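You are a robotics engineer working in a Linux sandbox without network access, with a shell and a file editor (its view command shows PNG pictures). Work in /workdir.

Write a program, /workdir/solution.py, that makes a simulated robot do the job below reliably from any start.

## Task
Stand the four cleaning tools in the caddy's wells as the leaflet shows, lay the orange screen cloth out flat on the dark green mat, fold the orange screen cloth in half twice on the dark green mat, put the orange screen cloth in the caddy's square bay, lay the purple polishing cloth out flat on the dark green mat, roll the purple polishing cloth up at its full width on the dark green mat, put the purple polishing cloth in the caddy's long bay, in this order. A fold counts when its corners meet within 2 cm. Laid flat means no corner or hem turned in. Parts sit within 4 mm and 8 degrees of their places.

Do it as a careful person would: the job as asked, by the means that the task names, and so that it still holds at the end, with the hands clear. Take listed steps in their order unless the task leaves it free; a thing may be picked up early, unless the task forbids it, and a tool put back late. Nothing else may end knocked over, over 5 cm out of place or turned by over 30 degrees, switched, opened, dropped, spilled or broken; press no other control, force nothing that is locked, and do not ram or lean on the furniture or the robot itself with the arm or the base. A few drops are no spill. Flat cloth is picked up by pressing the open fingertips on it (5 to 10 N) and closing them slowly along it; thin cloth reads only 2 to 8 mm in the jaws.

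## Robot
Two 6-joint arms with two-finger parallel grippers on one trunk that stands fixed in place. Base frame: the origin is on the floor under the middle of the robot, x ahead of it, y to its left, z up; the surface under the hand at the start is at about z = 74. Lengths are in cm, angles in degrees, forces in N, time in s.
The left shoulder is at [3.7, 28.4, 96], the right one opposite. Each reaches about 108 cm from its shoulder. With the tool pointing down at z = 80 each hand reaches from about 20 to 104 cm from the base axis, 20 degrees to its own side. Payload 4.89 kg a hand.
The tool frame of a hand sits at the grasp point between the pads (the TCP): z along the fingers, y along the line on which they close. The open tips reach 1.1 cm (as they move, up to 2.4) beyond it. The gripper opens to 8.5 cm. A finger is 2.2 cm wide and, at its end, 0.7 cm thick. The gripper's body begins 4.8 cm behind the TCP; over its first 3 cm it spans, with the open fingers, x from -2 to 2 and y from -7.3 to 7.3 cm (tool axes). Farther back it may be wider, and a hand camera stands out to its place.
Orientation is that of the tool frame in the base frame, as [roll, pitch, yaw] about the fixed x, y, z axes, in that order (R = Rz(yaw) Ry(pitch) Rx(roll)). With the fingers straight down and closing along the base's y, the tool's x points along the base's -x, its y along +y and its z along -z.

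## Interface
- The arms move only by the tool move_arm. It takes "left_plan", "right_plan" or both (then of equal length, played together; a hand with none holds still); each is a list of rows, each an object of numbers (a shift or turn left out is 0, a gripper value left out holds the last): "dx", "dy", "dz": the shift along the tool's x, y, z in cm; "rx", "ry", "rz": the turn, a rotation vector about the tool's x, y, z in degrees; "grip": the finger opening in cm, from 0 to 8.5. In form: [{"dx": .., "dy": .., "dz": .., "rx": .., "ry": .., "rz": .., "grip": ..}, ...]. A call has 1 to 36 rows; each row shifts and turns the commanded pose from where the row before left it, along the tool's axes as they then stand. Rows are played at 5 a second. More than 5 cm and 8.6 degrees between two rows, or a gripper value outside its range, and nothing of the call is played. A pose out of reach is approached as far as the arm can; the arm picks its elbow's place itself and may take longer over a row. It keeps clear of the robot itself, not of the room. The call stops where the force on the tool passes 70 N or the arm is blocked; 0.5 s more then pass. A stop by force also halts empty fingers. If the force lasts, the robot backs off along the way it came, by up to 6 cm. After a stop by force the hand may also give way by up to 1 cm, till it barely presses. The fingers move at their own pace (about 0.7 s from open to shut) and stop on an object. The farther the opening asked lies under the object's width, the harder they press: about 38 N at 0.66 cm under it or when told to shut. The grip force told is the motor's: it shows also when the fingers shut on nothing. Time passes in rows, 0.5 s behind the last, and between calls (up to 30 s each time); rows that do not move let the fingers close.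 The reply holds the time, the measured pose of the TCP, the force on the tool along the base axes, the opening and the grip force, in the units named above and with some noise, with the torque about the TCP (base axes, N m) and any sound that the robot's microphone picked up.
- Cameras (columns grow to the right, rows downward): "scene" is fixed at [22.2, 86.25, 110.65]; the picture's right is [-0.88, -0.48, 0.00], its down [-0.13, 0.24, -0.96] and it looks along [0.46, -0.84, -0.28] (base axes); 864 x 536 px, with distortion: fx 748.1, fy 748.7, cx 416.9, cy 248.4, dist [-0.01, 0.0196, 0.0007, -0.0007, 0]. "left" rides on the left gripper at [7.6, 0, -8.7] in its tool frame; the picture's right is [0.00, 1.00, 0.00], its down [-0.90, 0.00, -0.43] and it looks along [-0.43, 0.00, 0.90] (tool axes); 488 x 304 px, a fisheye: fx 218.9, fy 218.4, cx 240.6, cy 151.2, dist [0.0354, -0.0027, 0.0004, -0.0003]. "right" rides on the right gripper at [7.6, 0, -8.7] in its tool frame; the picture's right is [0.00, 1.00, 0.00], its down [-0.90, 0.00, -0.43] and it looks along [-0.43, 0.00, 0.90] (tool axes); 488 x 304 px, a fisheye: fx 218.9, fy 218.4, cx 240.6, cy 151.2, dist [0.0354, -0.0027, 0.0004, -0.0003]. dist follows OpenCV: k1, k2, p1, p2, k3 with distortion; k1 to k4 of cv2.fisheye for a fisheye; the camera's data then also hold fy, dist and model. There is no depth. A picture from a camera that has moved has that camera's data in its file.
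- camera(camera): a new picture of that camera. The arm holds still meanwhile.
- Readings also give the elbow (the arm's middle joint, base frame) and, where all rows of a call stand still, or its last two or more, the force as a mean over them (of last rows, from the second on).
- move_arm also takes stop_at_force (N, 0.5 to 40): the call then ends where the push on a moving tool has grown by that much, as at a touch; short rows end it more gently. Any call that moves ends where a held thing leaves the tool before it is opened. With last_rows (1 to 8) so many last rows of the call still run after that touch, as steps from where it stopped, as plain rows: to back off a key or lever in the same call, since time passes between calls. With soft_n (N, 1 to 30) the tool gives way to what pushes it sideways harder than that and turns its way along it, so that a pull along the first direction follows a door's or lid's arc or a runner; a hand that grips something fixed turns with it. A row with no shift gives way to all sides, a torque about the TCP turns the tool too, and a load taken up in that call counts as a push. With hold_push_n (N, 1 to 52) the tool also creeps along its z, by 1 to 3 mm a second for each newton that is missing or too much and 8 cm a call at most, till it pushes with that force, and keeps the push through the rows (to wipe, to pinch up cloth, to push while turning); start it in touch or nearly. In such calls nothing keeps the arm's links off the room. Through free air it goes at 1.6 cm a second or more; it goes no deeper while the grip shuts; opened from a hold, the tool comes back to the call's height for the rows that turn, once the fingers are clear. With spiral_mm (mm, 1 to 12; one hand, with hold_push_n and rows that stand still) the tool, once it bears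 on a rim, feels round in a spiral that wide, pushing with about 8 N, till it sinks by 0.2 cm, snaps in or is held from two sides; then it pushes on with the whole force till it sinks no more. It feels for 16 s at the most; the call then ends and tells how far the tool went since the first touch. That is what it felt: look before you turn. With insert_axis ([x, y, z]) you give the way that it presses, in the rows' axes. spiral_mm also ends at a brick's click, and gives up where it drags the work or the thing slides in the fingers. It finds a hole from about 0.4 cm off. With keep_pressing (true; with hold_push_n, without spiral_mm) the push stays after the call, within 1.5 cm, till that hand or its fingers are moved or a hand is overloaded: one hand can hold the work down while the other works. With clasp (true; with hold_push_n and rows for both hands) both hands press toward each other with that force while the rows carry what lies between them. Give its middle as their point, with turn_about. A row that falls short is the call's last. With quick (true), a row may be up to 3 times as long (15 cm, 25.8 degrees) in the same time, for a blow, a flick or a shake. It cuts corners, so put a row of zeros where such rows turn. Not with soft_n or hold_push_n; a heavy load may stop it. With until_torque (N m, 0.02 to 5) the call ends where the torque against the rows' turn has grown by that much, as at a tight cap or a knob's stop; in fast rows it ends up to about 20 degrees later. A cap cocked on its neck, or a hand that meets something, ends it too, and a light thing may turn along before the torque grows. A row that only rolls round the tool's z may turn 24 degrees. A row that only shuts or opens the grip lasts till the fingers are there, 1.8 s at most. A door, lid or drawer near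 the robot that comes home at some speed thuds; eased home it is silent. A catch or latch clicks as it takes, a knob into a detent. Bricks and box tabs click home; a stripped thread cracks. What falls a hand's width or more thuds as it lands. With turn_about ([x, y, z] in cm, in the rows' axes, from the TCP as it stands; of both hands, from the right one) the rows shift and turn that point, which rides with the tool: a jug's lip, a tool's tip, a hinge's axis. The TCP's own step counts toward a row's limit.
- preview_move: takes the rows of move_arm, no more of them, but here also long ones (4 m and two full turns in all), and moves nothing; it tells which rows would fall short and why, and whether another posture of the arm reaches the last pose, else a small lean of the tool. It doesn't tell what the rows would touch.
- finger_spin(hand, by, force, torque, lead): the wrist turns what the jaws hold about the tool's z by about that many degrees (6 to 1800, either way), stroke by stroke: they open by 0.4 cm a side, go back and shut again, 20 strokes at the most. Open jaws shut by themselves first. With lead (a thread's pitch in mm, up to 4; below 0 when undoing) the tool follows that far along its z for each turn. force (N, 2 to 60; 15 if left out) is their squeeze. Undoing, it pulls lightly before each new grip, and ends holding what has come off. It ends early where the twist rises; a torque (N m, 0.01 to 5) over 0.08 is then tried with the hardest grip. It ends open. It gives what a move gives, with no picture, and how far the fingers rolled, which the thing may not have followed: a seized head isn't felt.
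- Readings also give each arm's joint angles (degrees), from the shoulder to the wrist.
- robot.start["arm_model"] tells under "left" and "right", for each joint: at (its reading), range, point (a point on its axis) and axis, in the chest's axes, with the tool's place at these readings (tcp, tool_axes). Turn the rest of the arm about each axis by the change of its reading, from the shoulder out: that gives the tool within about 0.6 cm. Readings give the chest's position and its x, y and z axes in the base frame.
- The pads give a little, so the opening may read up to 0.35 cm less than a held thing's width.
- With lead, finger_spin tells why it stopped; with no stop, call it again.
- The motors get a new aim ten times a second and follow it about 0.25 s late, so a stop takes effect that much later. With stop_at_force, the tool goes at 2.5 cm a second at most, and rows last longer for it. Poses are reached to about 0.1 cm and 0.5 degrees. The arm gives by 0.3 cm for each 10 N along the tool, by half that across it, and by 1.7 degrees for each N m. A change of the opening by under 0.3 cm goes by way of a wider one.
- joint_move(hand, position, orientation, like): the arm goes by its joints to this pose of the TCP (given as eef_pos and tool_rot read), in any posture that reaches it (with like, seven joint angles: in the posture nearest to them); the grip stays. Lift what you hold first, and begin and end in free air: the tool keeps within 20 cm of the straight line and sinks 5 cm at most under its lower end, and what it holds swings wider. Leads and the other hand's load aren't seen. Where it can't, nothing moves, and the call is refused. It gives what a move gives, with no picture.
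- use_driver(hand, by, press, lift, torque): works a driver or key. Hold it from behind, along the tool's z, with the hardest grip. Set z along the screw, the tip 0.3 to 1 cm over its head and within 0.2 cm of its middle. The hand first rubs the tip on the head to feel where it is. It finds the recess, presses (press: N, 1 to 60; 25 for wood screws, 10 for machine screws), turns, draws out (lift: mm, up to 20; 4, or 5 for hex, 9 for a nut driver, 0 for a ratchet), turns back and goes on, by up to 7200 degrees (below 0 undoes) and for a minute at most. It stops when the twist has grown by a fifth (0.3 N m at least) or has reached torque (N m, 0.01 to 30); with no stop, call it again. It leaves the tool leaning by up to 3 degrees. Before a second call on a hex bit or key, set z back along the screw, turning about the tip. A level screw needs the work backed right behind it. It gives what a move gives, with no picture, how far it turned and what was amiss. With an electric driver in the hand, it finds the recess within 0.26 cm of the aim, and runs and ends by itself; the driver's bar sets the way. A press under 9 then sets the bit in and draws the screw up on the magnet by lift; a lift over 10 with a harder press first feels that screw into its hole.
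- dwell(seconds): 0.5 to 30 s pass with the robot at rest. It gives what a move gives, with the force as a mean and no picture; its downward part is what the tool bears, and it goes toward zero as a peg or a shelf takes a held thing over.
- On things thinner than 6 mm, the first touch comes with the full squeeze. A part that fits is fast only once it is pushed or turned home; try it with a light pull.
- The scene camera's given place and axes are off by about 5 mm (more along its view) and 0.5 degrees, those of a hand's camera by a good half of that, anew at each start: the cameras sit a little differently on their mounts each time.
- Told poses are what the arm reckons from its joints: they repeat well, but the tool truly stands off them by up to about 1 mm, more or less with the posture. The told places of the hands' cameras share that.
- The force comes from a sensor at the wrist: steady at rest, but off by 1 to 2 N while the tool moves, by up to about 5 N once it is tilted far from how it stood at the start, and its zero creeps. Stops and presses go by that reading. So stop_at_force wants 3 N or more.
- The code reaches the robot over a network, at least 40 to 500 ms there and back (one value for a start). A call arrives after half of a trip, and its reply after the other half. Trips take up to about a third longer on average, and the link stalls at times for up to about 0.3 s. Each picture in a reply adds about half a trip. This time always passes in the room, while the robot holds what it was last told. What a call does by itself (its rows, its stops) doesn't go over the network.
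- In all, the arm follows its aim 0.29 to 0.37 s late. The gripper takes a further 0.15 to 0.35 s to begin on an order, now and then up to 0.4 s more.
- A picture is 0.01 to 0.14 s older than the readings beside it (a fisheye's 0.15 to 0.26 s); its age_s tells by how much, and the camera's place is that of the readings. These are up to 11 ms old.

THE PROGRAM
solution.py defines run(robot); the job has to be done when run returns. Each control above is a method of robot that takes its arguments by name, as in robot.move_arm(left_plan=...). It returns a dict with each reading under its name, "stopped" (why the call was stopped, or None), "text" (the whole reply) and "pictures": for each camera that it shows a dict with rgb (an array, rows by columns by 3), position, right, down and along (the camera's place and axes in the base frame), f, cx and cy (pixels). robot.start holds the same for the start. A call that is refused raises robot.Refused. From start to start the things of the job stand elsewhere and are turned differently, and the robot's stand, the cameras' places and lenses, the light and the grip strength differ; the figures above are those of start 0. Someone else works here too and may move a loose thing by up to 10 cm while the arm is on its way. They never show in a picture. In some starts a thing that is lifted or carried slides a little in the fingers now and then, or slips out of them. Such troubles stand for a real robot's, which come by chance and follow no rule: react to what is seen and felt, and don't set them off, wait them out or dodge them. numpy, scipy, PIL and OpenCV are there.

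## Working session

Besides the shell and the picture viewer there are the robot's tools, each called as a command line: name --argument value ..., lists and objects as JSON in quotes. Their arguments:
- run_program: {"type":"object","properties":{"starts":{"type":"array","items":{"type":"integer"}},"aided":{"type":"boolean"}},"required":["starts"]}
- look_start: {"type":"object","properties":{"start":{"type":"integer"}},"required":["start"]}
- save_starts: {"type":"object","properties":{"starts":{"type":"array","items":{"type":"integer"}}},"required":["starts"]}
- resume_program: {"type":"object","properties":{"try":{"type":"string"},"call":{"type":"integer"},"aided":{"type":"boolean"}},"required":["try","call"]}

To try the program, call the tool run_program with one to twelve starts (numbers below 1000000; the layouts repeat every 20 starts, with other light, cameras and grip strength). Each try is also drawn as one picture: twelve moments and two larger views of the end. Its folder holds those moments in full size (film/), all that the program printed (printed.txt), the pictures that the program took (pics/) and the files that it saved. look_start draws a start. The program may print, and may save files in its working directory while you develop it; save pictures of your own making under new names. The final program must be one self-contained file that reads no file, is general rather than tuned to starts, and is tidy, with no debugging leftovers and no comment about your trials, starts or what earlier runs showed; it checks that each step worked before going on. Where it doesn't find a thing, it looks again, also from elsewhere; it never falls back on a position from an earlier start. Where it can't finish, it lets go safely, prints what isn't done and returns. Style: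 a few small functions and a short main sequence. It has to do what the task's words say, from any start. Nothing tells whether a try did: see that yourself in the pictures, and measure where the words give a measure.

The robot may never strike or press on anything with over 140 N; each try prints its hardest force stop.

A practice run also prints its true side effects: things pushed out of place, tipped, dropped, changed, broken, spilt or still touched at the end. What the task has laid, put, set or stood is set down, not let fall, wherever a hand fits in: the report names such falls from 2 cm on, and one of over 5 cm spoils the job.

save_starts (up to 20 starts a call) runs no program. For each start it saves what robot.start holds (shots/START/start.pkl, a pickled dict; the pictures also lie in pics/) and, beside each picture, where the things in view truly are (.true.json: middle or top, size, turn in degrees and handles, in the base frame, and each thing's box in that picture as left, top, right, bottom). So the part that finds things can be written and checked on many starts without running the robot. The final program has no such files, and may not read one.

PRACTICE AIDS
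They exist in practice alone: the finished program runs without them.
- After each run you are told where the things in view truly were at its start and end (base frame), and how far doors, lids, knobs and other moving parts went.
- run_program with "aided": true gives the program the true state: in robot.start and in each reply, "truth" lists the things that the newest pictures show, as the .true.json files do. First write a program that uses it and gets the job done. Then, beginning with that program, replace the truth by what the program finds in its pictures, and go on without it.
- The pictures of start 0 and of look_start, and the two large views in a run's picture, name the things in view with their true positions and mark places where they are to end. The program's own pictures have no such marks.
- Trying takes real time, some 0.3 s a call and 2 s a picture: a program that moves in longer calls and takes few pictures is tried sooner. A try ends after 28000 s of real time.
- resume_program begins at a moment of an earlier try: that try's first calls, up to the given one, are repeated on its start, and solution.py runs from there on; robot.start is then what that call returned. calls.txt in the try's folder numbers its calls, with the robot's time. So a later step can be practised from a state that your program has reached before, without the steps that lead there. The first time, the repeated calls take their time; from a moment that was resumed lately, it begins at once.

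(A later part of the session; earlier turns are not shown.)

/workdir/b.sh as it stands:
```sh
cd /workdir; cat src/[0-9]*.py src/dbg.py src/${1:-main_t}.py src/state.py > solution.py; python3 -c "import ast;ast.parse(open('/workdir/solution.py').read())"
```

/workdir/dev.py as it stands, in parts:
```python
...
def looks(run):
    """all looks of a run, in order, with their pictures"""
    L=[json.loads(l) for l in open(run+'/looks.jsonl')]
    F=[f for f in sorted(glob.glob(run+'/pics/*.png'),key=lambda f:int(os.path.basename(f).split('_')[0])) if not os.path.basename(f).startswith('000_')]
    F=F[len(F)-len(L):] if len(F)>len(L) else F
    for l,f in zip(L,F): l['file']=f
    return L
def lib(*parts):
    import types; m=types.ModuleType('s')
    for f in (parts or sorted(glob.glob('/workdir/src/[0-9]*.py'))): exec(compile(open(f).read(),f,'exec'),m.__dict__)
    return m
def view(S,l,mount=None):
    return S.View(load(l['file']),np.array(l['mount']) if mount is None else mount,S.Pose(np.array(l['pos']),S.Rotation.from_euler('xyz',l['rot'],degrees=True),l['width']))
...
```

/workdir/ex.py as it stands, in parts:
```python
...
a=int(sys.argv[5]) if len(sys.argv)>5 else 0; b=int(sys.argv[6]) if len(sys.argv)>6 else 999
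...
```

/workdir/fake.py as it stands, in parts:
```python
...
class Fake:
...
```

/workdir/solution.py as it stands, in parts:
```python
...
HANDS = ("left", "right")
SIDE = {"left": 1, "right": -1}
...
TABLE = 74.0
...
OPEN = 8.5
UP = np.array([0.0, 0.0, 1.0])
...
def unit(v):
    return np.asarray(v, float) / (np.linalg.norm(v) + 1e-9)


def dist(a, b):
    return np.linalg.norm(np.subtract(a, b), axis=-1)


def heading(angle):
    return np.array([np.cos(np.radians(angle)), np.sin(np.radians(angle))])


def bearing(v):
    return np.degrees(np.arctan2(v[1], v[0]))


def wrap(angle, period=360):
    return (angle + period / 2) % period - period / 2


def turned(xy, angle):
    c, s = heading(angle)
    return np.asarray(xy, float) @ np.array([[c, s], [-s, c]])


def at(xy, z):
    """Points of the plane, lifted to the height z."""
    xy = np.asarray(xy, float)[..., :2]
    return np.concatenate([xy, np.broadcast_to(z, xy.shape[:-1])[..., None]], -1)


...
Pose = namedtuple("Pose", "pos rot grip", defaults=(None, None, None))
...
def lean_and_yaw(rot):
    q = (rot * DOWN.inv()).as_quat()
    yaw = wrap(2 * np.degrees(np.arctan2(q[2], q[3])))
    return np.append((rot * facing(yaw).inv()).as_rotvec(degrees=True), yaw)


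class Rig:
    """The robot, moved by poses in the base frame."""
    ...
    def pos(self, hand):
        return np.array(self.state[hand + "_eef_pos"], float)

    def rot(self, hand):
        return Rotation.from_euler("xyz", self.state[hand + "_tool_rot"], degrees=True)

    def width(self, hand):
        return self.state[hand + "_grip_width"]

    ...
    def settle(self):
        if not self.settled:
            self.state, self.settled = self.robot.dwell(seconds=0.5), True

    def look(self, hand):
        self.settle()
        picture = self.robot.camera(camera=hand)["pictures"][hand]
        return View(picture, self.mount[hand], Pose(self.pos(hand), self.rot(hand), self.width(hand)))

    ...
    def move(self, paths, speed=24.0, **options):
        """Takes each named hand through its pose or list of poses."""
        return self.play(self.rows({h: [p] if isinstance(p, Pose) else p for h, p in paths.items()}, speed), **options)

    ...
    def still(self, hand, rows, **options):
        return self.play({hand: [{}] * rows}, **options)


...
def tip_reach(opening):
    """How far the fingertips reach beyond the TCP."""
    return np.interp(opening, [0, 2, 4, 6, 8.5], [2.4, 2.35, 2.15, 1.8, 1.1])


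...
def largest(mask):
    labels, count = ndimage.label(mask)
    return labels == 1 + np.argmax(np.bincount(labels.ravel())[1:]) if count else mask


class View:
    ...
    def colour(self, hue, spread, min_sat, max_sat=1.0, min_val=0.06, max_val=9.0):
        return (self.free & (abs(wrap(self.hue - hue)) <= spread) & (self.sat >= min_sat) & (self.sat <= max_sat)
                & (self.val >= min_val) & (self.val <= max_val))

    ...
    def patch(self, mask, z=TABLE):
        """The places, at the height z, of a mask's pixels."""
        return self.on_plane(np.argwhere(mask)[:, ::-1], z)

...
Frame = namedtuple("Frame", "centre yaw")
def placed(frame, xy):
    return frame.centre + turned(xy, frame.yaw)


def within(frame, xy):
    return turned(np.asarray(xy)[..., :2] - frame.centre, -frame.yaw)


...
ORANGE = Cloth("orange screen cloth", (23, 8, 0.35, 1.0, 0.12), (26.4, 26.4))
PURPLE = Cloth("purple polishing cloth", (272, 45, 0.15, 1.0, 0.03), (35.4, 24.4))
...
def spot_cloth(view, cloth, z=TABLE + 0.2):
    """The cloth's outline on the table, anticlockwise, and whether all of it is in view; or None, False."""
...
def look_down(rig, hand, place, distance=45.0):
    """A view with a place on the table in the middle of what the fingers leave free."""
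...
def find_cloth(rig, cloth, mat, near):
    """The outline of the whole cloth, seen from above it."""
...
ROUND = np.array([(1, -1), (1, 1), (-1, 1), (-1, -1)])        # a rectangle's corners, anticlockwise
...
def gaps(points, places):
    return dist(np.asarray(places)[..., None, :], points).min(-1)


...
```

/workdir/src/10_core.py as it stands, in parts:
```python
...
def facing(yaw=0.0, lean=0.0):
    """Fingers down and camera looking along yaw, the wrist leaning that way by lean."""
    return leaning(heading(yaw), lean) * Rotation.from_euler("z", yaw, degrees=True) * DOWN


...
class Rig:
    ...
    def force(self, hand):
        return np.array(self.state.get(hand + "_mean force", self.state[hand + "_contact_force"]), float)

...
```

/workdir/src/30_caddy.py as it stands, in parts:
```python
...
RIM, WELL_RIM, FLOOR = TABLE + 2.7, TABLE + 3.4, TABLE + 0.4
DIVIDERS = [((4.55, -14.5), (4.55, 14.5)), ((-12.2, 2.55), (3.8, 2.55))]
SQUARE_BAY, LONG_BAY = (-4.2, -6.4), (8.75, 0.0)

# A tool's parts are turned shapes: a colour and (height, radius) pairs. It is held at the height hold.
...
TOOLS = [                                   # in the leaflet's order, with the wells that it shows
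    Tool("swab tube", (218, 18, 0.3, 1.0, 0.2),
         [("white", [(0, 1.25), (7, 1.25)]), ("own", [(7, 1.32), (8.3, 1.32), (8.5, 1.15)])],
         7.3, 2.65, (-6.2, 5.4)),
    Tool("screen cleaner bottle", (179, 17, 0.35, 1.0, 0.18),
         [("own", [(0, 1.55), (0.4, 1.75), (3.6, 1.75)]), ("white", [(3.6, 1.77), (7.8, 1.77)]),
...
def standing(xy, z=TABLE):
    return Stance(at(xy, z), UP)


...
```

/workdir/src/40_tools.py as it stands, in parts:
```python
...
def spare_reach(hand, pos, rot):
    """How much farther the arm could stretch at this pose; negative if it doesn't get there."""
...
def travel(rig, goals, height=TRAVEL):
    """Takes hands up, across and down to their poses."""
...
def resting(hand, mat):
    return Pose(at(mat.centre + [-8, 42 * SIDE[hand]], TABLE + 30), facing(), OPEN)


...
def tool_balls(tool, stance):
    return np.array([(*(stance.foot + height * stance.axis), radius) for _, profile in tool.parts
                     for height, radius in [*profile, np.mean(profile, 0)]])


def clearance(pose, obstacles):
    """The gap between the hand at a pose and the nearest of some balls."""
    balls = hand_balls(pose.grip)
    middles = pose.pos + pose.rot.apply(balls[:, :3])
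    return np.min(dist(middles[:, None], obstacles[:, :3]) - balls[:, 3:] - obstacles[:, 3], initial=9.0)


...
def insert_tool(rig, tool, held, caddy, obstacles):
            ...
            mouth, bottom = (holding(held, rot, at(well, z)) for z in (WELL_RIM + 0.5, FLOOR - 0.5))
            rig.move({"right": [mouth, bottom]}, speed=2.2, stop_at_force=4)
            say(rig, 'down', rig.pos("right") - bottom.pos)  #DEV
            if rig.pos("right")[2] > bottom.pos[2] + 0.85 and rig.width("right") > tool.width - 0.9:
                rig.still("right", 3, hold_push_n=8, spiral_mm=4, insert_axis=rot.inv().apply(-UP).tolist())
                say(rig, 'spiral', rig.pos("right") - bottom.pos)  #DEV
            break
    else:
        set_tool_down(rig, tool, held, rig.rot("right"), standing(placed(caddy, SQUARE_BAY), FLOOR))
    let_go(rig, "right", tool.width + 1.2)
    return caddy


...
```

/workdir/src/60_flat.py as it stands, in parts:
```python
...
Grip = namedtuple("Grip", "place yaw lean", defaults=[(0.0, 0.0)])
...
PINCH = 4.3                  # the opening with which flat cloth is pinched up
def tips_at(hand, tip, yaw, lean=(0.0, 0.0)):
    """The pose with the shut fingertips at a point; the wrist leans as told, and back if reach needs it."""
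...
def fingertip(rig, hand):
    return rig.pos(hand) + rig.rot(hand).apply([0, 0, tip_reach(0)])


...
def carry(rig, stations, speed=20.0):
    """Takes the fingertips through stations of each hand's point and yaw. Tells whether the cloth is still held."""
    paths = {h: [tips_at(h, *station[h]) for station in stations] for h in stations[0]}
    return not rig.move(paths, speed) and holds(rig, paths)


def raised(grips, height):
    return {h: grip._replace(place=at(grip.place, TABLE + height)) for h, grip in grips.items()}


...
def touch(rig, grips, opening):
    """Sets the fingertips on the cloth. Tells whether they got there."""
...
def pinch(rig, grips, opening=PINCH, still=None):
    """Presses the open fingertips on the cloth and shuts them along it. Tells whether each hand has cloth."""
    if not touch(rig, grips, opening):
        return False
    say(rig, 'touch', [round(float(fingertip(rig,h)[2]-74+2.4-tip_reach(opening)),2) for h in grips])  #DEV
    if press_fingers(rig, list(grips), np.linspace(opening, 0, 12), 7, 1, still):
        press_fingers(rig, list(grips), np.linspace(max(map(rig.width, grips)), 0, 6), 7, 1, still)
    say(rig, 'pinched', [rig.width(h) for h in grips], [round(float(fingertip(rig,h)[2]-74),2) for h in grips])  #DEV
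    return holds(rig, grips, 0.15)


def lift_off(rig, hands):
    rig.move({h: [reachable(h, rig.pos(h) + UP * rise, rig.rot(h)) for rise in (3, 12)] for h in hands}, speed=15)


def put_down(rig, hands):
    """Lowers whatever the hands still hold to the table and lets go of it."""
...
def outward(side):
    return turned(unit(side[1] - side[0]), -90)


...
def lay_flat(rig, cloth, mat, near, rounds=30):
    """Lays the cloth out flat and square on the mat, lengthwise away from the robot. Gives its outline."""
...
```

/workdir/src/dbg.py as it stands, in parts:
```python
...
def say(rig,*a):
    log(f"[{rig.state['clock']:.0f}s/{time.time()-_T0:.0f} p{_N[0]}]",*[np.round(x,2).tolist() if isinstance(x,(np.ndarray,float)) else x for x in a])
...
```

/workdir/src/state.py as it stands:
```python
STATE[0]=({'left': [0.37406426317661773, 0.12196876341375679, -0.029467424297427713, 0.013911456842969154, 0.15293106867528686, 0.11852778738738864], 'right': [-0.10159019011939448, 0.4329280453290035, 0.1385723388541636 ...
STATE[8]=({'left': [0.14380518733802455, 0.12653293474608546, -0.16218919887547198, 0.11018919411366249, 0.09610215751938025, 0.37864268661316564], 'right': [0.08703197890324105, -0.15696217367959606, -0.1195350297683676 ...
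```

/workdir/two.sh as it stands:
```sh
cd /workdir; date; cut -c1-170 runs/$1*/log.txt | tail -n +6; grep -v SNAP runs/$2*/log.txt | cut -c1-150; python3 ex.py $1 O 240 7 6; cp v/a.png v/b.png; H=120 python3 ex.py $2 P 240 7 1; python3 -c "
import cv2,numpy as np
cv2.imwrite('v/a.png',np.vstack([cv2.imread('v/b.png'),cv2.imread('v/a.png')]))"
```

View /workdir/v/a.png

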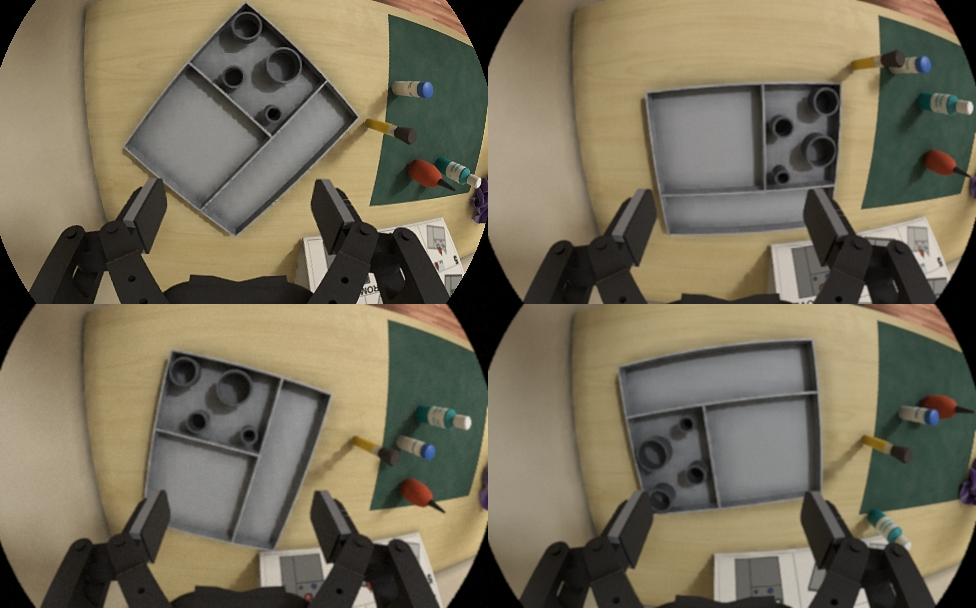

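```bash
cd /workdir && cat > src/70_fold.py <<'E'
# ---------------------------------------------------------------- folding and rolling

HALF = ORANGE.size[0] / 2


def box_of(points):
    """The corners, anticlockwise from the far right one, of the rectangle that an outline follows."""
    yaw = wrap(cv2.minAreaRect(points.astype(np.float32))[2], 90)
    low, high = np.percentile(turned(points, -yaw), [4, 96], axis=0)
    return turned((low + high) / 2 + ROUND * (high - low) / 2, yaw)


def extent(box):
    """How far a box reaches away from the robot, and across."""
    return np.array([dist(box[1], box[2]), dist(box[0], box[1])])


def folded_to(points, size, slack):
    """Whether the outline is a full rectangle of that size, with no layer sticking out by more than slack."""
    box = box_of(points)
    excess = extent(box) - size
    return excess.min() > -1.2 and excess.max() < slack and gaps(points, box).max() < slack + 0.5


def side_by_side(place, out, spacing):
    """Both hands' grips either side of a place, closing along a direction away from the robot."""
    return {h: Grip(place + turned(out, 90) * SIDE[h] * spacing / 2, bearing(out) - 90 * SIDE[h]) for h in HANDS}


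def withdraw(rig, hands, opening):
    """Opens the fingers as they rise, and draws them back out of the cloth."""
    if max(fingertip(rig, h)[2] for h in hands) > TABLE + 4:
        return put_down(rig, hands)
    rig.move({h: [Pose(rig.pos(h) + UP * opening * 0.35, grip=opening), Pose(), Pose(),
                  Pose(rig.pos(h) + UP * opening * 0.5 + rig.rot(h).apply([0, 0, -3.5]))] for h in hands}, speed=6)
    lift_off(rig, hands)


def double_over(rig, grips, opening, way, mat):
    """Pinches the cloth across its middle, so that it hangs doubled, and trails it down with the crease ahead."""
    def station(place, height, tilt=0):
        return {h: Grip(at(place + g.place - middle, TABLE + height), g.yaw, way * tilt) for h, g in grips.items()}

    middle, end = np.mean([g.place for g in grips.values()], 0), mat.centre + way * HALF / 2
    path = ((HALF + 9, HALF + 0.5, 0), (HALF + 7, HALF - 1.5, 0), (HALF - 2, HALF - 5, 10), (5, 3, 45), (2, 1.4, 50))
    if pinch(rig, grips, opening):
        snap(rig, ORANGE, 'pinch')  #DEV
        carry(rig, [station(middle, HALF + 1)], 10); snap(rig, ORANGE, 'hang')  #DEV
        carry(rig, [station(middle, HALF + 1)] + [station(end - way * back, *rest) for back, *rest in path], speed=10)
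        snap(rig, ORANGE, 'down')  #DEV
    withdraw(rig, list(grips), 2.0)
    snap(rig, ORANGE, 'free')  #DEV


def fold_twice(rig, points, mat):
    """Folds the flat cloth in half and in half again. Gives the packet's outline, or None if it is untidy."""
    for size in ((HALF, 2 * HALF), (HALF, HALF)):
        box = box_of(points)
        if size[1] > HALF:
            double_over(rig, side_by_side(box.mean(0), outward(box[:2]), 17), PINCH, outward(box[2:]), mat)
        else:
            double_over(rig, {"left": Grip(box.mean(0), bearing(outward(box[:2])))}, 7.5, outward(box[1:3]), mat)
        points = find_cloth(rig, ORANGE, mat, mat.centre)
        say(rig, 'ACT', 'folded', extent(box_of(points)), gaps(points, box_of(points)), tfold(rig))  #DEV
        if not folded_to(points, size, FOLD_SLACK[0]):
            return None
    return points


def swing(rig, grips, shift, tilt, rest, peak=0.35):
    """Carries what the hands have pinched over the cloth, tipping the wrists that way. Tells whether it is still held."""
    starts, length = {h: fingertip(rig, h)[:2] for h in grips}, np.linalg.norm(shift)
    return carry(rig, [{h: Grip(at(starts[h] + shift * s, TABLE + rest + peak * length * max(np.sin(np.pi * s), 0) ** 0.7), g.yaw,
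                                np.multiply(g.lean, 1 - s) + unit(shift) * tilt * s) for h, g in grips.items()}
                       for s in (0.05, 0.15, 0.3, 0.5, 0.7, 0.85, 0.95, 1)], speed=10)


# ---------------------------------------------------------------- putting the cloths in the caddy

def standing_tools(caddy):
    return np.vstack([tool_balls(tool, standing(placed(caddy, tool.well), FLOOR)) for tool in TOOLS])


def ease(path, caddy, opening):
    """How well the right hand gets through some stations over the caddy."""
    poses = [tips_at("right", *grip)._replace(grip=opening) for grip in path]
    forced = max(dist(lean_and_yaw(pose.rot)[:2], turned(grip.lean, 90)) for pose, grip in zip(poses, path))
    room = min(clearance(pose, standing_tools(caddy)) for pose in poses)
    return min(room, 1.5) - forced / 10 - abs(path[0].yaw) / 200 - 9 * (abs(path[0].yaw) > 145)


def in_bay(rig, cloth, caddy, bay):
    """The cloth's outline in the bay's own frame, if all of it lies in the bay."""
    frame = Frame(placed(caddy, bay.middle), caddy.yaw)
    points, _ = spot_cloth(look_down(rig, "right", frame.centre, 40), cloth, FLOOR + 1.2)
    say(rig, 'ACT', 'bay', None if points is None else abs(within(frame, points)).max(0), tfold(rig))  #DEV
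    if points is not None and (abs(within(frame, points)) < np.divide(bay.size, 2) + 0.6).all():
        return within(frame, points)


def stow_packet(rig, points, caddy):
    """Hangs the folded cloth by its closed corner and trails it along a diagonal of the square bay."""
    def path(turn):
        way = heading(caddy.yaw + turn)
        end = placed(caddy, SQUARE_BAY.middle) + way * 6.5
        return [Grip(at(end - way * back, FLOOR + height), wrap(bearing(way) - 90), way * tilt)
                for back, height, tilt in ((15.5, 32, 0), (15.5, 16, 0), (12.5, 12.5, 0), (6, 6, 12), (0, 1.4, 20))]

    box = box_of(points)
    out = unit(box[2] - box.mean(0))
    grip = Grip(box[2] - out * 3, bearing(out) - 90)
    if pinch(rig, {"right": grip}, 5):
        lifted = [Grip(at(grip.place - out * back, TABLE + height), grip.yaw) for back, height in ((4, 10), (8, 32))]
        best = max(map(path, (45, 135, -135, -45)), key=lambda p: ease(p, caddy, 4))
        carry(rig, [{"right": g} for g in lifted + best[:1]], speed=15)
        snap(rig, ORANGE, 'over')  #DEV
        carry(rig, [{"right": g} for g in best], speed=9)
        snap(rig, ORANGE, 'low')  #DEV
    withdraw(rig, ["right"], 4)
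    snap(rig, ORANGE, 'set')  #DEV
    points = in_bay(rig, ORANGE, caddy, SQUARE_BAY)
    return points is not None and folded_to(points, (HALF, HALF), 2.0)


def stow_roll(rig, points, caddy):
    """Takes the roll round its middle and sets it down in the long bay."""
    def path(turn):
        return [Grip(at(placed(caddy, np.add(LONG_BAY.middle, (0, along))), FLOOR + height), wrap(caddy.yaw + turn))
                for along, height in ((0, 24), (0, 8), (0, 0.6))]

    box = box_of(points)
    grip = Grip(box.mean(0), bearing(outward(box[:2])) + 90)
    if touch(rig, {"right": grip}, OPEN):
        rig.move({"right": [Pose(rig.pos("right") + UP * (tip_reach(g) - tip_reach(OPEN)), grip=g) for g in (6, 4, 2, 1)]}, speed=0.8)
        rig.still("right", 2)
        snap(rig, PURPLE, 'clamp')  #DEV
        best = max(map(path, (90, -90)), key=lambda p: ease(p, caddy, 5))
        carry(rig, [raised({"right": grip}, 24), {"right": best[0]}], speed=15)
        snap(rig, PURPLE, 'over')  #DEV
        carry(rig, [{"right": g} for g in best], speed=9)
        snap(rig, PURPLE, 'low')  #DEV
    withdraw(rig, ["right"], 5)
    snap(rig, PURPLE, 'set')  #DEV
    points = in_bay(rig, PURPLE, caddy, LONG_BAY)
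    return points is not None and np.ptp(points[:, 1]) > PURPLE.size[1] - 2.5


E
python3 - <<'E'
import re
p='/workdir/src/30_caddy.py'; s=open(p).read()
s=s.replace("SQUARE_BAY, LONG_BAY = (-4.2, -6.4), (8.75, 0.0)\n",'Bay = namedtuple("Bay", "middle size")\nSQUARE_BAY, LONG_BAY = Bay((-4.2, -6.4), (17.2, 17.6)), Bay((8.75, 0.0), (8.1, 30.4))\n'); open(p,'w').write(s)
p='/workdir/src/40_tools.py'; s=open(p).read()
s=s.replace("placed(caddy, SQUARE_BAY)","placed(caddy, SQUARE_BAY.middle)"); open(p,'w').write(s)
p='/workdir/src/60_flat.py'; s=open(p).read()
s=s.replace("np.linspace(opening, 0, 12), 7, 1, still):","np.linspace(opening, 0, int(2.8 * opening)), 7, 1, still):"); open(p,'w').write(s)
E
cat >> src/dbg.py <<'E'
LIMIT=[9999]
STATE={}
FOLD_SLACK=[1.5]
SNAPS=[True]
def snap(rig,c,tag=''):
    if not SNAPS[0]: return
    rig.cloth=c.name; rig.settle(); rig.look('scene'); t=getattr(rig,'truth',{}).get(c.name)
    say(rig,'SNAP',tag,*((np.array(t['own_corners']),t['top_z']) if t else ()),[rig.width(h) for h in HANDS])
def tfold(rig):
    t=getattr(rig,'truth',{}).get(ORANGE.name)
    if not t: return ''
    K=np.array(t['own_corners']); D=np.sort(dist(K[:,None],K)[np.triu_indices(4,1)]); return f"TF {np.round(D,1)} top {t['top_z']-74:.1f}"
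def resume(robot,k):
    rig=Rig(robot); m,mat,cad=STATE[k]; rig.mount={h:np.array(v) for h,v in m.items()}; mat=Frame(np.array(mat[0]),mat[1]); rig.table_edge=mat.centre[0]-21.5
    return rig,mat,Frame(np.array(cad[0]),cad[1])
E
cat > src/main_t.py <<'E'
def fold_test(robot):
    rig,mat,caddy=resume(robot,8); c=ORANGE; FOLD_SLACK[0]=30
    P=fold_twice(rig,find_cloth(rig,c,mat,mat.centre),mat)
    if P is None: P=find_cloth(rig,c,mat,mat.centre)
    travel(rig,{'left':resting('left',mat)})
    say(rig,stow_packet(rig,P,caddy))
def ends_at(rig,h,y,c):
    v=rig.look(h); P=v.patch(largest(v.colour(*c.colour))); P=P[abs(P[:,1]-y)<2.5]
    return np.percentile(P[:,0],[0.5,99.5])
def roll_test(robot):
    rig,mat,caddy=resume(robot,0); c=PURPLE
    P=find_cloth(rig,c,mat,mat.centre); K=box_of(P); out=outward(K[:2])
    rear={h:K[:2].mean(0)+turned(out,90)*SIDE[h]*7 for h in HANDS}
    def across(d): return {h:Grip(rear[h]-out*d,bearing(out)-90*SIDE[h]) for h in HANDS}
    def go(st,speed=12): return rig.move({h:[tips_at(h,at(across(d)[h].place,TABLE+z),across(d)[h].yaw,out*t)._replace(grip=g) for d,z,t,g in st] for h in HANDS},speed)
    for k,p in enumerate([3.6,5.2,1.5,1.5,1.0,1.0,0.7,1.2,1.2]):
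        if k<2:
            grips={h:g._replace(lean=out*3*k) for h,g in across(1.7 if k else 2.0).items()}
            if pinch(rig,grips,3.9): swing(rig,grips,-out*p,50,1.5+0.2*k)
            withdraw(rig,HANDS,2.5+0.2*k)
        else:
            go([(0.3,5,0,0.4)],20); go([(0.8,p,0,0.4),(11,p,0,0.4),(12,5,0,0.4)],5)
        snap(rig,c,str(p))
        go([(5,13,0,8)],20)
        E={h:ends_at(rig,h,rear[h][1],c) for h in HANDS}; say(rig,'ends',E['left'],E['right'])
        for h in HANDS: rear[h][0]=E[h][1]
        if max(np.ptp(e) for e in E.values())<7 or E['left'][0]<42: break
    P=find_cloth(rig,c,mat,mat.centre)
    if extent(box_of(P))[0]<10:
        travel(rig,{'left':resting('left',mat)}); say(rig,stow_roll(rig,P,caddy))
def main(robot):
    t=robot.start['clock']
    if t>670: return roll_test(robot)
    if t>500: return fold_test(robot)
E
cat > t1.py <<'E'
from dev import *
from fake import Fake
S=lib('solution.py'); S.log=lambda *a:print(*a[1:3],end=' | ') if a[1] in('ACT','tail','next') else 0
S.snap=lambda *a:0
L=looks('runs/013_start8'); mat=S.Frame(np.array([59.8,7]),0)
rig=S.Rig(Fake()); rig.table_edge=38; it=iter([35,37,39,39,41,42,43,46,47,48,48,48]+[48]*30)
S.Rig.look=lambda self,h: None if h=='scene' else view(S,L[next(it)])
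P=S.lay_flat(rig,S.ORANGE,mat,mat.centre+[-7,30]); print(min(S.spare_reach(h,p,r) for h,p,r,g in rig.robot.trace))
f=Fake(); S.fold_test(f); print(min(S.spare_reach(h,p,r) for h,p,r,g in f.trace))
rig,mat,cad=S.resume(Fake(),8); S.stow_roll(rig,P,cad)
L=looks('runs/013_start0'); it=iter([52]*60)
f=Fake(); S.roll_test(f); print(min(S.spare_reach(h,p,r) for h,p,r,g in f.trace))
E
sed -i 's/ | tail -n +6//; s/O 240 7 6/O 240 7 5/' two.sh; sh b.sh && python3 t1.py
```

```text
ACT open | tail 48.21 | next 29.41 | ACT lay | ACT drag | ACT smooth | ACT drag | ACT smooth | ACT lay | 0.6686842954607499
ACT folded | ACT folded | ACT bay | 5.843896908132692
ACT bay | 4.450795096667463
```

resume_program --try "013_start8" --call 236 --aided true

```text
start 8: the program ran to its end; ended at 697 s after 57 calls; force stops 0; side effects: none; picture: runs/024_start8/film.png
truly, at the start (base frame, cm): cleaning caddy middle [62.7, -36.7, 75.7], turned -172.0 degrees; swab tube middle [76.2, -16.3, 78.2], turned -56.0 degrees; screen cleaner bottle middle [64.4, 6.5, 80.2], turned 0.0 degrees; keyboard brush middle [62.3, -14.1, 80.0], turned -79.0 degrees; air blower middle [47.6, -10.6, 80.3], turned -88.0 degrees; orange screen cloth middle [55.4, 34.0, 76.3], its own corners [[57.3, 34.7, 74.1], [61.0, 27.7, 74.1], [52.3, 24.3, 74.1], [53.4, 41.4, 74.1]], 22% lying open; dark green mat top [59.8, 7.0, 74.0], turned -90.0 degrees; caddy's square bay top [66.0, -29.8, 74.4], turned -172.0 degrees; purple polishing cloth middle [78.5, 41.3, 75.8], its own corners [[74.4, 37.8, 74.1], [80.7, 29.9, 74.3], [85.7, 36.6, 74.3], [78.2, 52.3, 74.1]], 31% lying open; caddy's long bay top [54.0, -37.9, 74.4], turned -172.0 degrees; leaflet middle [93.1, -23.1, 87.3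], turned -81.0 degrees
truly, at the end (base frame, cm): cleaning caddy middle [62.7, -36.6, 75.7], turned -172.0 degrees; swab tube middle [69.6, -41.2, 78.6], turned -56.0 degrees; screen cleaner bottle middle [74.3, -47.5, 80.6], turned 0.0 degrees; keyboard brush middle [61.4, -42.2, 80.4], turned -79.0 degrees; air blower middle [66.3, -48.1, 80.7], turned -77.0 degrees; orange screen cloth middle [66.6, -29.2, 75.5], its own corners [[63.4, -35.9, 74.8], [59.8, -34.1, 75.0], [58.8, -32.8, 75.8], [63.5, -34.8, 74.5]], 25% lying open; dark green mat top [59.8, 7.0, 74.0], turned -90.0 degrees; caddy's square bay top [66.0, -29.7, 74.4], turned -172.0 degrees; purple polishing cloth middle [78.5, 41.3, 75.8], its own corners [[74.4, 37.8, 74.1], [80.7, 29.9, 74.3], [85.7, 36.6, 74.3], [78.2, 52.3, 74.1]], 31% lying open; caddy's long bay top [54.0, -37.7, 74.4], turned -172.0 degrees; leaflet middle [93.1, -23.1, 87.3], turned -81.0 degrees
```

resume_program --try "013_start0" --call 284 --aided true

```text
start 0: the program ran to its end; ended at 837 s after 87 calls; force stops 0; side effects: none; picture: runs/025_start0/film.png
truly, at the start (base frame, cm): cleaning caddy middle [68.2, -45.0, 75.7], turned 48.0 degrees; swab tube middle [59.6, -15.4, 78.2], turned -163.0 degrees; screen cleaner bottle middle [75.0, 1.6, 80.2], turned -169.0 degrees; keyboard brush middle [66.7, -21.4, 80.0], turned -119.0 degrees; air blower middle [75.6, -7.4, 80.3], turned 142.0 degrees; orange screen cloth middle [55.5, 38.3, 75.9], its own corners [[58.2, 39.1, 74.1], [61.3, 30.7, 74.1], [55.3, 28.0, 77.8], [46.9, 48.0, 74.2]], 31% lying open; dark green mat top [64.8, 2.0, 74.0], turned -90.0 degrees; caddy's square bay top [70.1, -52.5, 74.4], turned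 48.0 degrees; purple polishing cloth middle [86.5, 33.8, 75.8], its own corners [[82.1, 31.4, 74.1], [86.7, 22.9, 74.1], [93.9, 29.3, 74.3], [84.5, 34.3, 78.7]], 28% lying open
truly, at the end (base frame, cm): cleaning caddy middle [68.1, -45.1, 75.7], turned 47.0 degrees; swab tube middle [60.0, -46.1, 78.6], turned -163.0 degrees; screen cleaner bottle middle [52.2, -44.1, 80.6], turned -167.0 degrees; keyboard brush middle [65.5, -39.9, 80.4], turned -119.0 degrees; air blower middle [58.0, -38.5, 80.7], turned 132.0 degrees; orange screen cloth middle [71.8, -51.7, 77.1], its own corners [[71.1, -50.3, 74.5], [74.4, -55.6, 74.5], [73.9, -57.8, 75.3], [65.5, -53.9, 74.6]], 17% lying open; dark green mat top [64.8, 2.0, 74.0], turned -90.0 degrees; caddy's square bay top [70.0, -52.5, 74.4], turned 47.0 degrees; purple polishing cloth middle [53.7, 1.6, 74.5], its own corners [[48.1, 12.8, 74.2], [49.6, -11.8, 74.1], [48.8, -9.3, 75.1], [57.7, 13.3, 74.3]], 39% lying open; caddy's long bay top [74.1, -38.7, 74.4], turned 47.0 degrees
```

```bash
sh /workdir/two.sh 024 025
```

```text
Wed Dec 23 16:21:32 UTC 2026
[574s/11 p1] touch [0.25, 0.27]
[584s/36 p1] pinched [0.23, 0.36] [0.13, 0.15]
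[585s/41 p2] SNAP pinch [[71.6, 24.6, 74.1], [71.4, -1.0, 74.1], [48.3, -1.0, 74.5], [48.3, 24.8, 74.1]] 75.6 [0.23, 0.36]
[590s/55 p3] SNAP hang [[60.5, 24.7, 75.9], [61.3, -0.8, 75.9], [60.1, -0.9, 76.3], [60.2, 24.0, 76.5]] 89.2 [0.23, 0.21]
[598s/84 p4] SNAP down [[67.2, 19.6, 75.5], [67.3, -5.5, 75.5], [65.7, -6.0, 75.2], [67.0, 19.6, 75.2]] 76.5 [0.23, 0.21]
[605s/95 p5] SNAP free [[67.2, 19.6, 75.5], [67.4, -5.5, 75.3], [65.8, -6.1, 75.1], [67.0, 19.6, 75.2]] 75.8 [2.04, 1.99]
[616s/104 p6] ACT folded [14.01, 26.93] [0.52, 0.54, 0.71, 0.41] TF [ 0.4  1.7 25.1 25.1 25.7 25.7] top 1.8
[621s/109 p6] touch [0.36]
[629s/136 p6] pinched [0.4] [0.23]
[630s/145 p7] SNAP pinch [[67.3, 15.9, 75.6], [67.4, -2.6, 74.2], [66.4, -3.3, 74.4], [67.1, 15.8, 75.3]] 78.3 [0.4, 8.53]
[635s/161 p8] SNAP hang [[68.3, 10.4, 80.3], [66.4, 5.3, 77.5], [65.5, 5.9, 76.9], [66.6, 9.5, 80.0]] 91.4 [0.4, 8.53]
[642s/191 p9] SNAP down [[67.4, 4.4, 74.1], [65.5, 1.2, 75.0], [64.9, 0.7, 75.0], [67.1, 3.9, 74.1]] 78.0 [0.36, 8.53]
[649s/203 p10] SNAP free [[67.4, 4.4, 74.1], [65.5, 1.3, 75.0], [64.8, 0.7, 75.0], [67.1, 3.9, 74.1]] 75.6 [1.95, 8.53]
[653s/206 p11] ACT folded [15.13, 14.74] [1.73, 0.72, 1.18, 0.99] TF [0.6 0.9 3.2 3.7 4.  4.6] top 1.6
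[663s/215 p11] touch [0.47]
[669s/234 p11] pinched [0.36] [0.32]
[677s/262 p12] SNAP over [[64.2, -37.0, 91.2], [57.9, -38.3, 92.4], [57.7, -36.8, 92.3], [62.5, -35.7, 92.0]] 108.1 [8.53, 0.32]
[684s/293 p13] SNAP low [[63.5, -35.9, 75.0], [59.9, -33.8, 75.0], [58.9, -32.6, 75.9], [63.5, -34.7, 74.5]] 78.4 [8.53, 0.32]
[691s/303 p14] SNAP set [[63.4, -35.9, 74.8], [59.8, -34.1, 75.0], [58.8, -32.8, 75.8], [63.5, -34.8, 74.5]] 78.0 [8.53, 4.03]
[696s/307 p15] ACT bay [7.78, 7.84] TF [1.1 1.8 3.8 4.  5.3 5.6] top 4.0
[696s/307 p15] False
[689s/11 p1] touch [0.26, 0.36]
[699s/35 p1] pinched [0.24, 0.32] [0.15, 0.1]
[711s/58 p4] ends [48.25, 79.31] [48.34, 79.67]
[716s/64 p4] touch [0.24, 0.19]
[730s/103 p4] pinched [0.59, 0.63] [0.42, 0.17]
[742s/130 p7] ends [48.86, 75.51] [49.69, 76.64]
[754s/148 p10] ends [48.84, 75.58] [49.63, 75.23]
[766s/163 p13] ends [48.82, 75.57] [49.66, 75.28]
[778s/180 p16] ends [48.82, 73.36] [49.6, 72.16]
[790s/203 p19] ends [48.79, 69.19] [49.64, 67.54]
[803s/224 p22] ends [48.34, 64.44] [49.35, 64.54]
[815s/249 p25] ends [48.24, 62.71] [49.15, 62.41]
[827s/268 p28] ends [48.28, 61.39] [46.39, 60.91]
```

View /workdir/v/a.png

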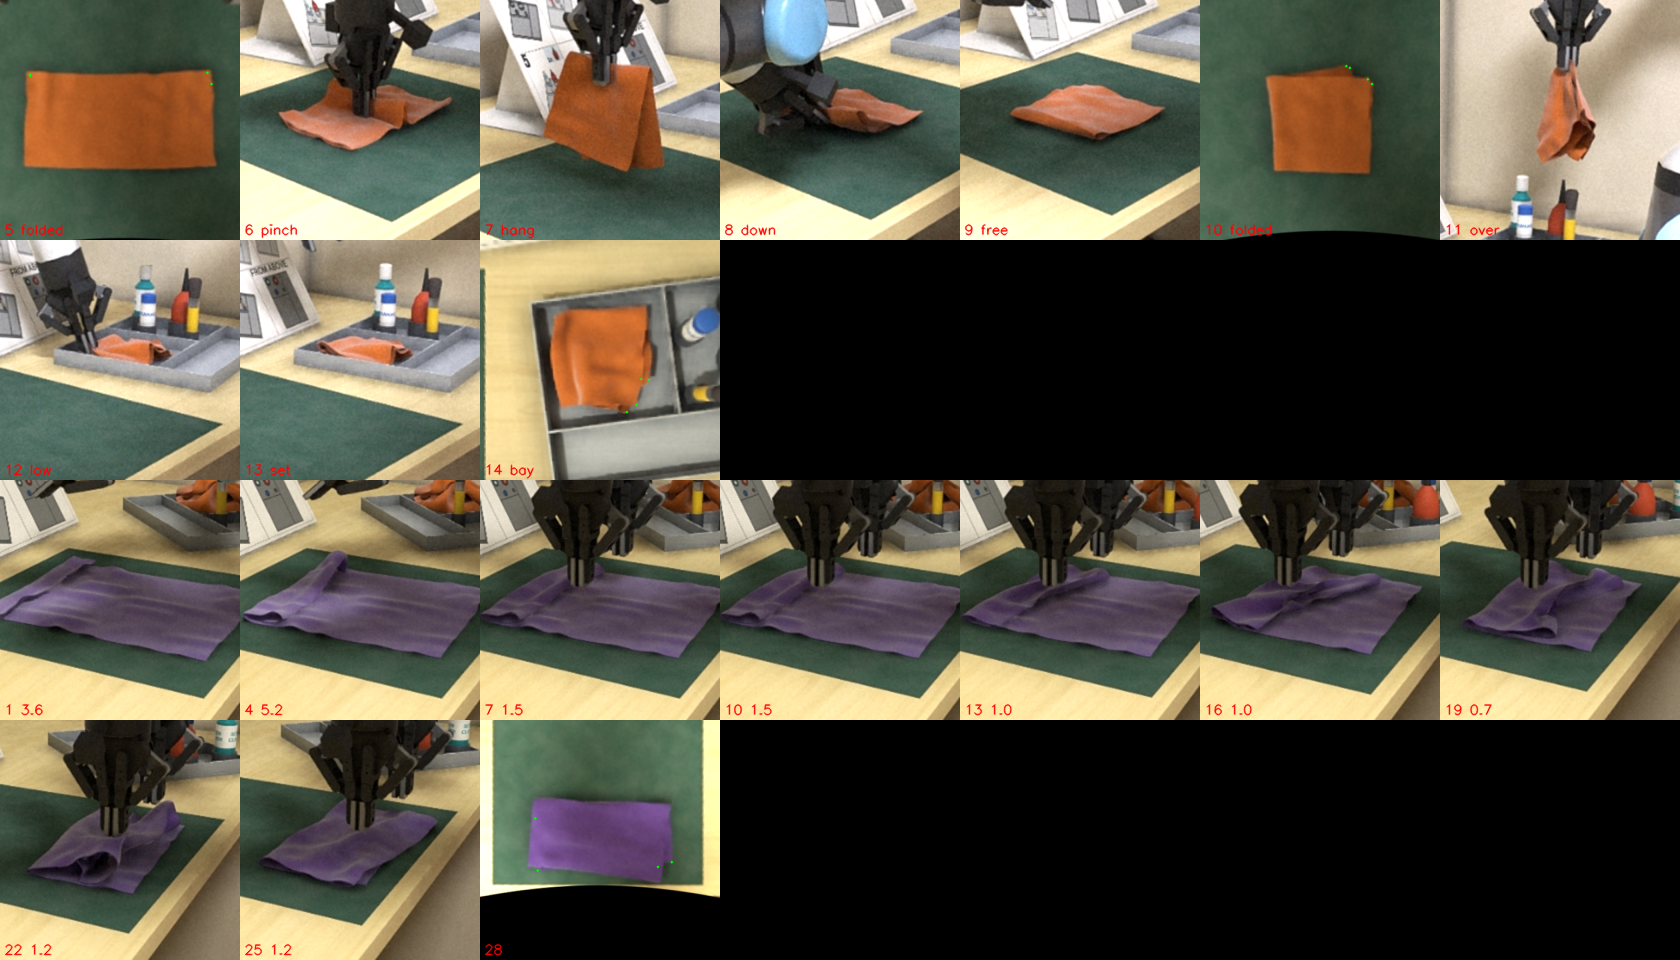

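```bash
cd /workdir && python3 - <<'E'
s=open('src/main_t.py').read()
a=s.index('def fold_test'); b=s.index('def ends_at')
s=s[:a]+'''def fold_test(robot):
    rig,mat,caddy=resume(robot,8); c=ORANGE; SNAPS[0]=False
    K=box_of(find_cloth(rig,c,mat,mat.centre))
    double_over(rig,side_by_side(K.mean(0),outward(K[:2]),17),PINCH,outward(K[2:]),mat)
    K=box_of(find_cloth(rig,c,mat,mat.centre)); way=outward(K[1:3]); SNAPS[0]=True; snap(rig,c,'half')
    double_over(rig,{'left':Grip(K.mean(0)-way*2.5,bearing(outward(K[:2])))},6.3,way,mat)
    K=box_of(find_cloth(rig,c,mat,mat.centre)); way=outward(K[1:3]); h='left'; crease=K[1:3].mean(0)
    for back,lift,turn,move in ((2,0.45,0,1.2),(2.5,0.25,0,1.2),(3,0.1,0,1.2),(7,0.15,0,1.2),(7,0.06,0,1.2),(7,0,0,1.2),(4,0.1,10,0),(7,0.05,-10,0),(7,0.06,0,-1.5)):
        g=Grip(crease-way*back,bearing(way)-180)
        rig.move({h:tips_at(h,at(g.place,TABLE+2),g.yaw)._replace(grip=7.5)}); rig.settle(); f0=rig.force(h)[2]
        rig.move({h:tips_at(h,at(g.place,TABLE-1.6),g.yaw)},speed=2,stop_at_force=3); rig.settle(); f1=rig.force(h)[2]-f0; z=rig.pos(h)[2]-74-tip_reach(7.5)
        rig.move({h:Pose(rig.pos(h)+UP*lift)}); rig.settle(); f2=rig.force(h)[2]-f0
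        say(rig,back,lift,turn,move,'z',float(z),float(rig.pos(h)[2]-74-tip_reach(7.5)),'f',float(f1),float(f2))
        p=rig.pos(h)-at(way*move,0); r=facing(g.yaw+turn)
        rig.move({h:[Pose(p,r),Pose(),Pose(),Pose(p+UP*2.5)]},speed=3); snap(rig,c,str(lift))
    find_cloth(rig,c,mat,mat.centre)
'''+s[b:]
a=s.index('    for k,p in enum'); b=s.index("        snap(rig,c,str(p))")
s=s[:a]+'''    for k,p in enumerate([3.8,6,7,8,8.5,9,9,9]):
        grips={h:g._replace(lean=out*min(3*k,8)) for h,g in across(1.6 if k else 2.0).items()}
        if pinch(rig,grips,4.4 if k else 3.9):
            if k in(2,3): snap(rig,c,'pinch')
            swing(rig,grips,-out*p,50,1.5+0.2*k)
            if k in(2,3): snap(rig,c,'down')
        withdraw(rig,HANDS,2.5+0.2*k)
'''+s[b:]
s=s.replace("for e in E.values())<7 ","for e in E.values())<9 ")
open('src/main_t.py','w').write(s)
s=open('src/70_fold.py').read()
s=s.replace("        carry(rig, [station(middle, HALF + 1)], 10); snap(rig, ORANGE, 'hang')  #DEV\n","        SNAPS[0] and (carry(rig, [station(middle, HALF + 1)], 10), snap(rig, ORANGE, 'hang'))  #DEV\n")
open('src/70_fold.py','w').write(s)
E
sed -i 's/O 240 7 5/O 240 7 1/' two.sh; sh b.sh && python3 t1.py
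```

```text
ACT open | tail 48.21 | next 29.41 | ACT lay | ACT drag | ACT smooth | ACT drag | ACT smooth | ACT lay | 0.6686842954607499
9.45743911997151
ACT bay | 2.0787494410860603
```

resume_program --try "013_start8" --call 236 --aided true

```text
start 8: the program ran to its end; ended at 784 s after 116 calls; force stops 0; side effects: none; picture: runs/026_start8/film.png
truly, at the start (base frame, cm): cleaning caddy middle [62.7, -36.7, 75.7], turned -172.0 degrees; swab tube middle [76.2, -16.3, 78.2], turned -56.0 degrees; screen cleaner bottle middle [64.4, 6.5, 80.2], turned 0.0 degrees; keyboard brush middle [62.3, -14.1, 80.0], turned -79.0 degrees; air blower middle [47.6, -10.6, 80.3], turned -88.0 degrees; orange screen cloth middle [55.4, 34.0, 76.3], its own corners [[57.3, 34.7, 74.1], [61.0, 27.7, 74.1], [52.3, 24.3, 74.1], [53.4, 41.4, 74.1]], 22% lying open; dark green mat top [59.8, 7.0, 74.0], turned -90.0 degrees; caddy's square bay top [66.0, -29.8, 74.4], turned -172.0 degrees; purple polishing cloth middle [78.5, 41.3, 75.8], its own corners [[74.4, 37.8, 74.1], [80.7, 29.9, 74.3], [85.7, 36.6, 74.3], [78.2, 52.3, 74.1]], 31% lying open; caddy's long bay top [54.0, -37.9, 74.4], turned -172.0 degrees; leaflet middle [93.1, -23.1, 87.3], turned -81.0 degrees
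truly, at the end (base frame, cm): cleaning caddy middle [62.7, -36.6, 75.7], turned -172.0 degrees; swab tube middle [69.6, -41.2, 78.6], turned -56.0 degrees; screen cleaner bottle middle [74.3, -47.5, 80.6], turned 0.0 degrees; keyboard brush middle [61.4, -42.2, 80.4], turned -79.0 degrees; air blower middle [66.3, -48.1, 80.7], turned -77.0 degrees; orange screen cloth middle [59.9, 5.5, 74.4], its own corners [[66.5, -1.9, 74.1], [65.7, 1.1, 74.8], [64.8, -0.1, 75.2], [65.8, -2.4, 74.1]], 29% lying open; dark green mat top [59.8, 7.0, 74.0], turned -90.0 degrees; caddy's square bay top [66.0, -29.7, 74.4], turned -172.0 degrees; purple polishing cloth middle [78.5, 41.3, 75.8], its own corners [[74.4, 37.8, 74.1], [80.7, 29.9, 74.3], [85.7, 36.6, 74.3], [78.2, 52.3, 74.1]], 31% lying open; caddy's long bay top [54.0, -37.7, 74.4], turned -172.0 degrees
```

resume_program --try "013_start0" --call 284 --aided true

```text
start 0: the program ran to its end; ended at 927 s after 114 calls; force stops 0; side effects: none; picture: runs/027_start0/film.png
truly, at the start (base frame, cm): cleaning caddy middle [68.2, -45.0, 75.7], turned 48.0 degrees; swab tube middle [59.6, -15.4, 78.2], turned -163.0 degrees; screen cleaner bottle middle [75.0, 1.6, 80.2], turned -169.0 degrees; keyboard brush middle [66.7, -21.4, 80.0], turned -119.0 degrees; air blower middle [75.6, -7.4, 80.3], turned 142.0 degrees; orange screen cloth middle [55.5, 38.3, 75.9], its own corners [[58.2, 39.1, 74.1], [61.3, 30.7, 74.1], [55.3, 28.0, 77.8], [46.9, 48.0, 74.2]], 31% lying open; dark green mat top [64.8, 2.0, 74.0], turned -90.0 degrees; caddy's square bay top [70.1, -52.5, 74.4], turned 48.0 degrees; purple polishing cloth middle [86.5, 33.8, 75.8], its own corners [[82.1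, 31.4, 74.1], [86.7, 22.9, 74.1], [93.9, 29.3, 74.3], [84.5, 34.3, 78.7]], 28% lying open
truly, at the end (base frame, cm): cleaning caddy middle [68.1, -45.1, 75.7], turned 47.0 degrees; swab tube middle [60.0, -46.1, 78.6], turned -163.0 degrees; screen cleaner bottle middle [52.2, -44.1, 80.6], turned -167.0 degrees; keyboard brush middle [65.5, -39.9, 80.4], turned -119.0 degrees; air blower middle [58.0, -38.5, 80.7], turned 132.0 degrees; orange screen cloth middle [71.8, -51.7, 77.1], its own corners [[71.1, -50.3, 74.5], [74.4, -55.6, 74.5], [73.9, -57.8, 75.3], [65.5, -53.9, 74.6]], 17% lying open; dark green mat top [64.8, 2.0, 74.0], turned -90.0 degrees; caddy's square bay top [70.0, -52.5, 74.4], turned 47.0 degrees; purple polishing cloth middle [47.8, 1.6, 74.5], its own corners [[47.7, 13.8, 77.3], [49.6, -10.2, 76.0], [52.0, -10.2, 74.8], [50.4, 12.4, 74.5]], 30% lying open; caddy's long bay top [74.1, -38.7, 74.4], turned 47.0 degrees
```

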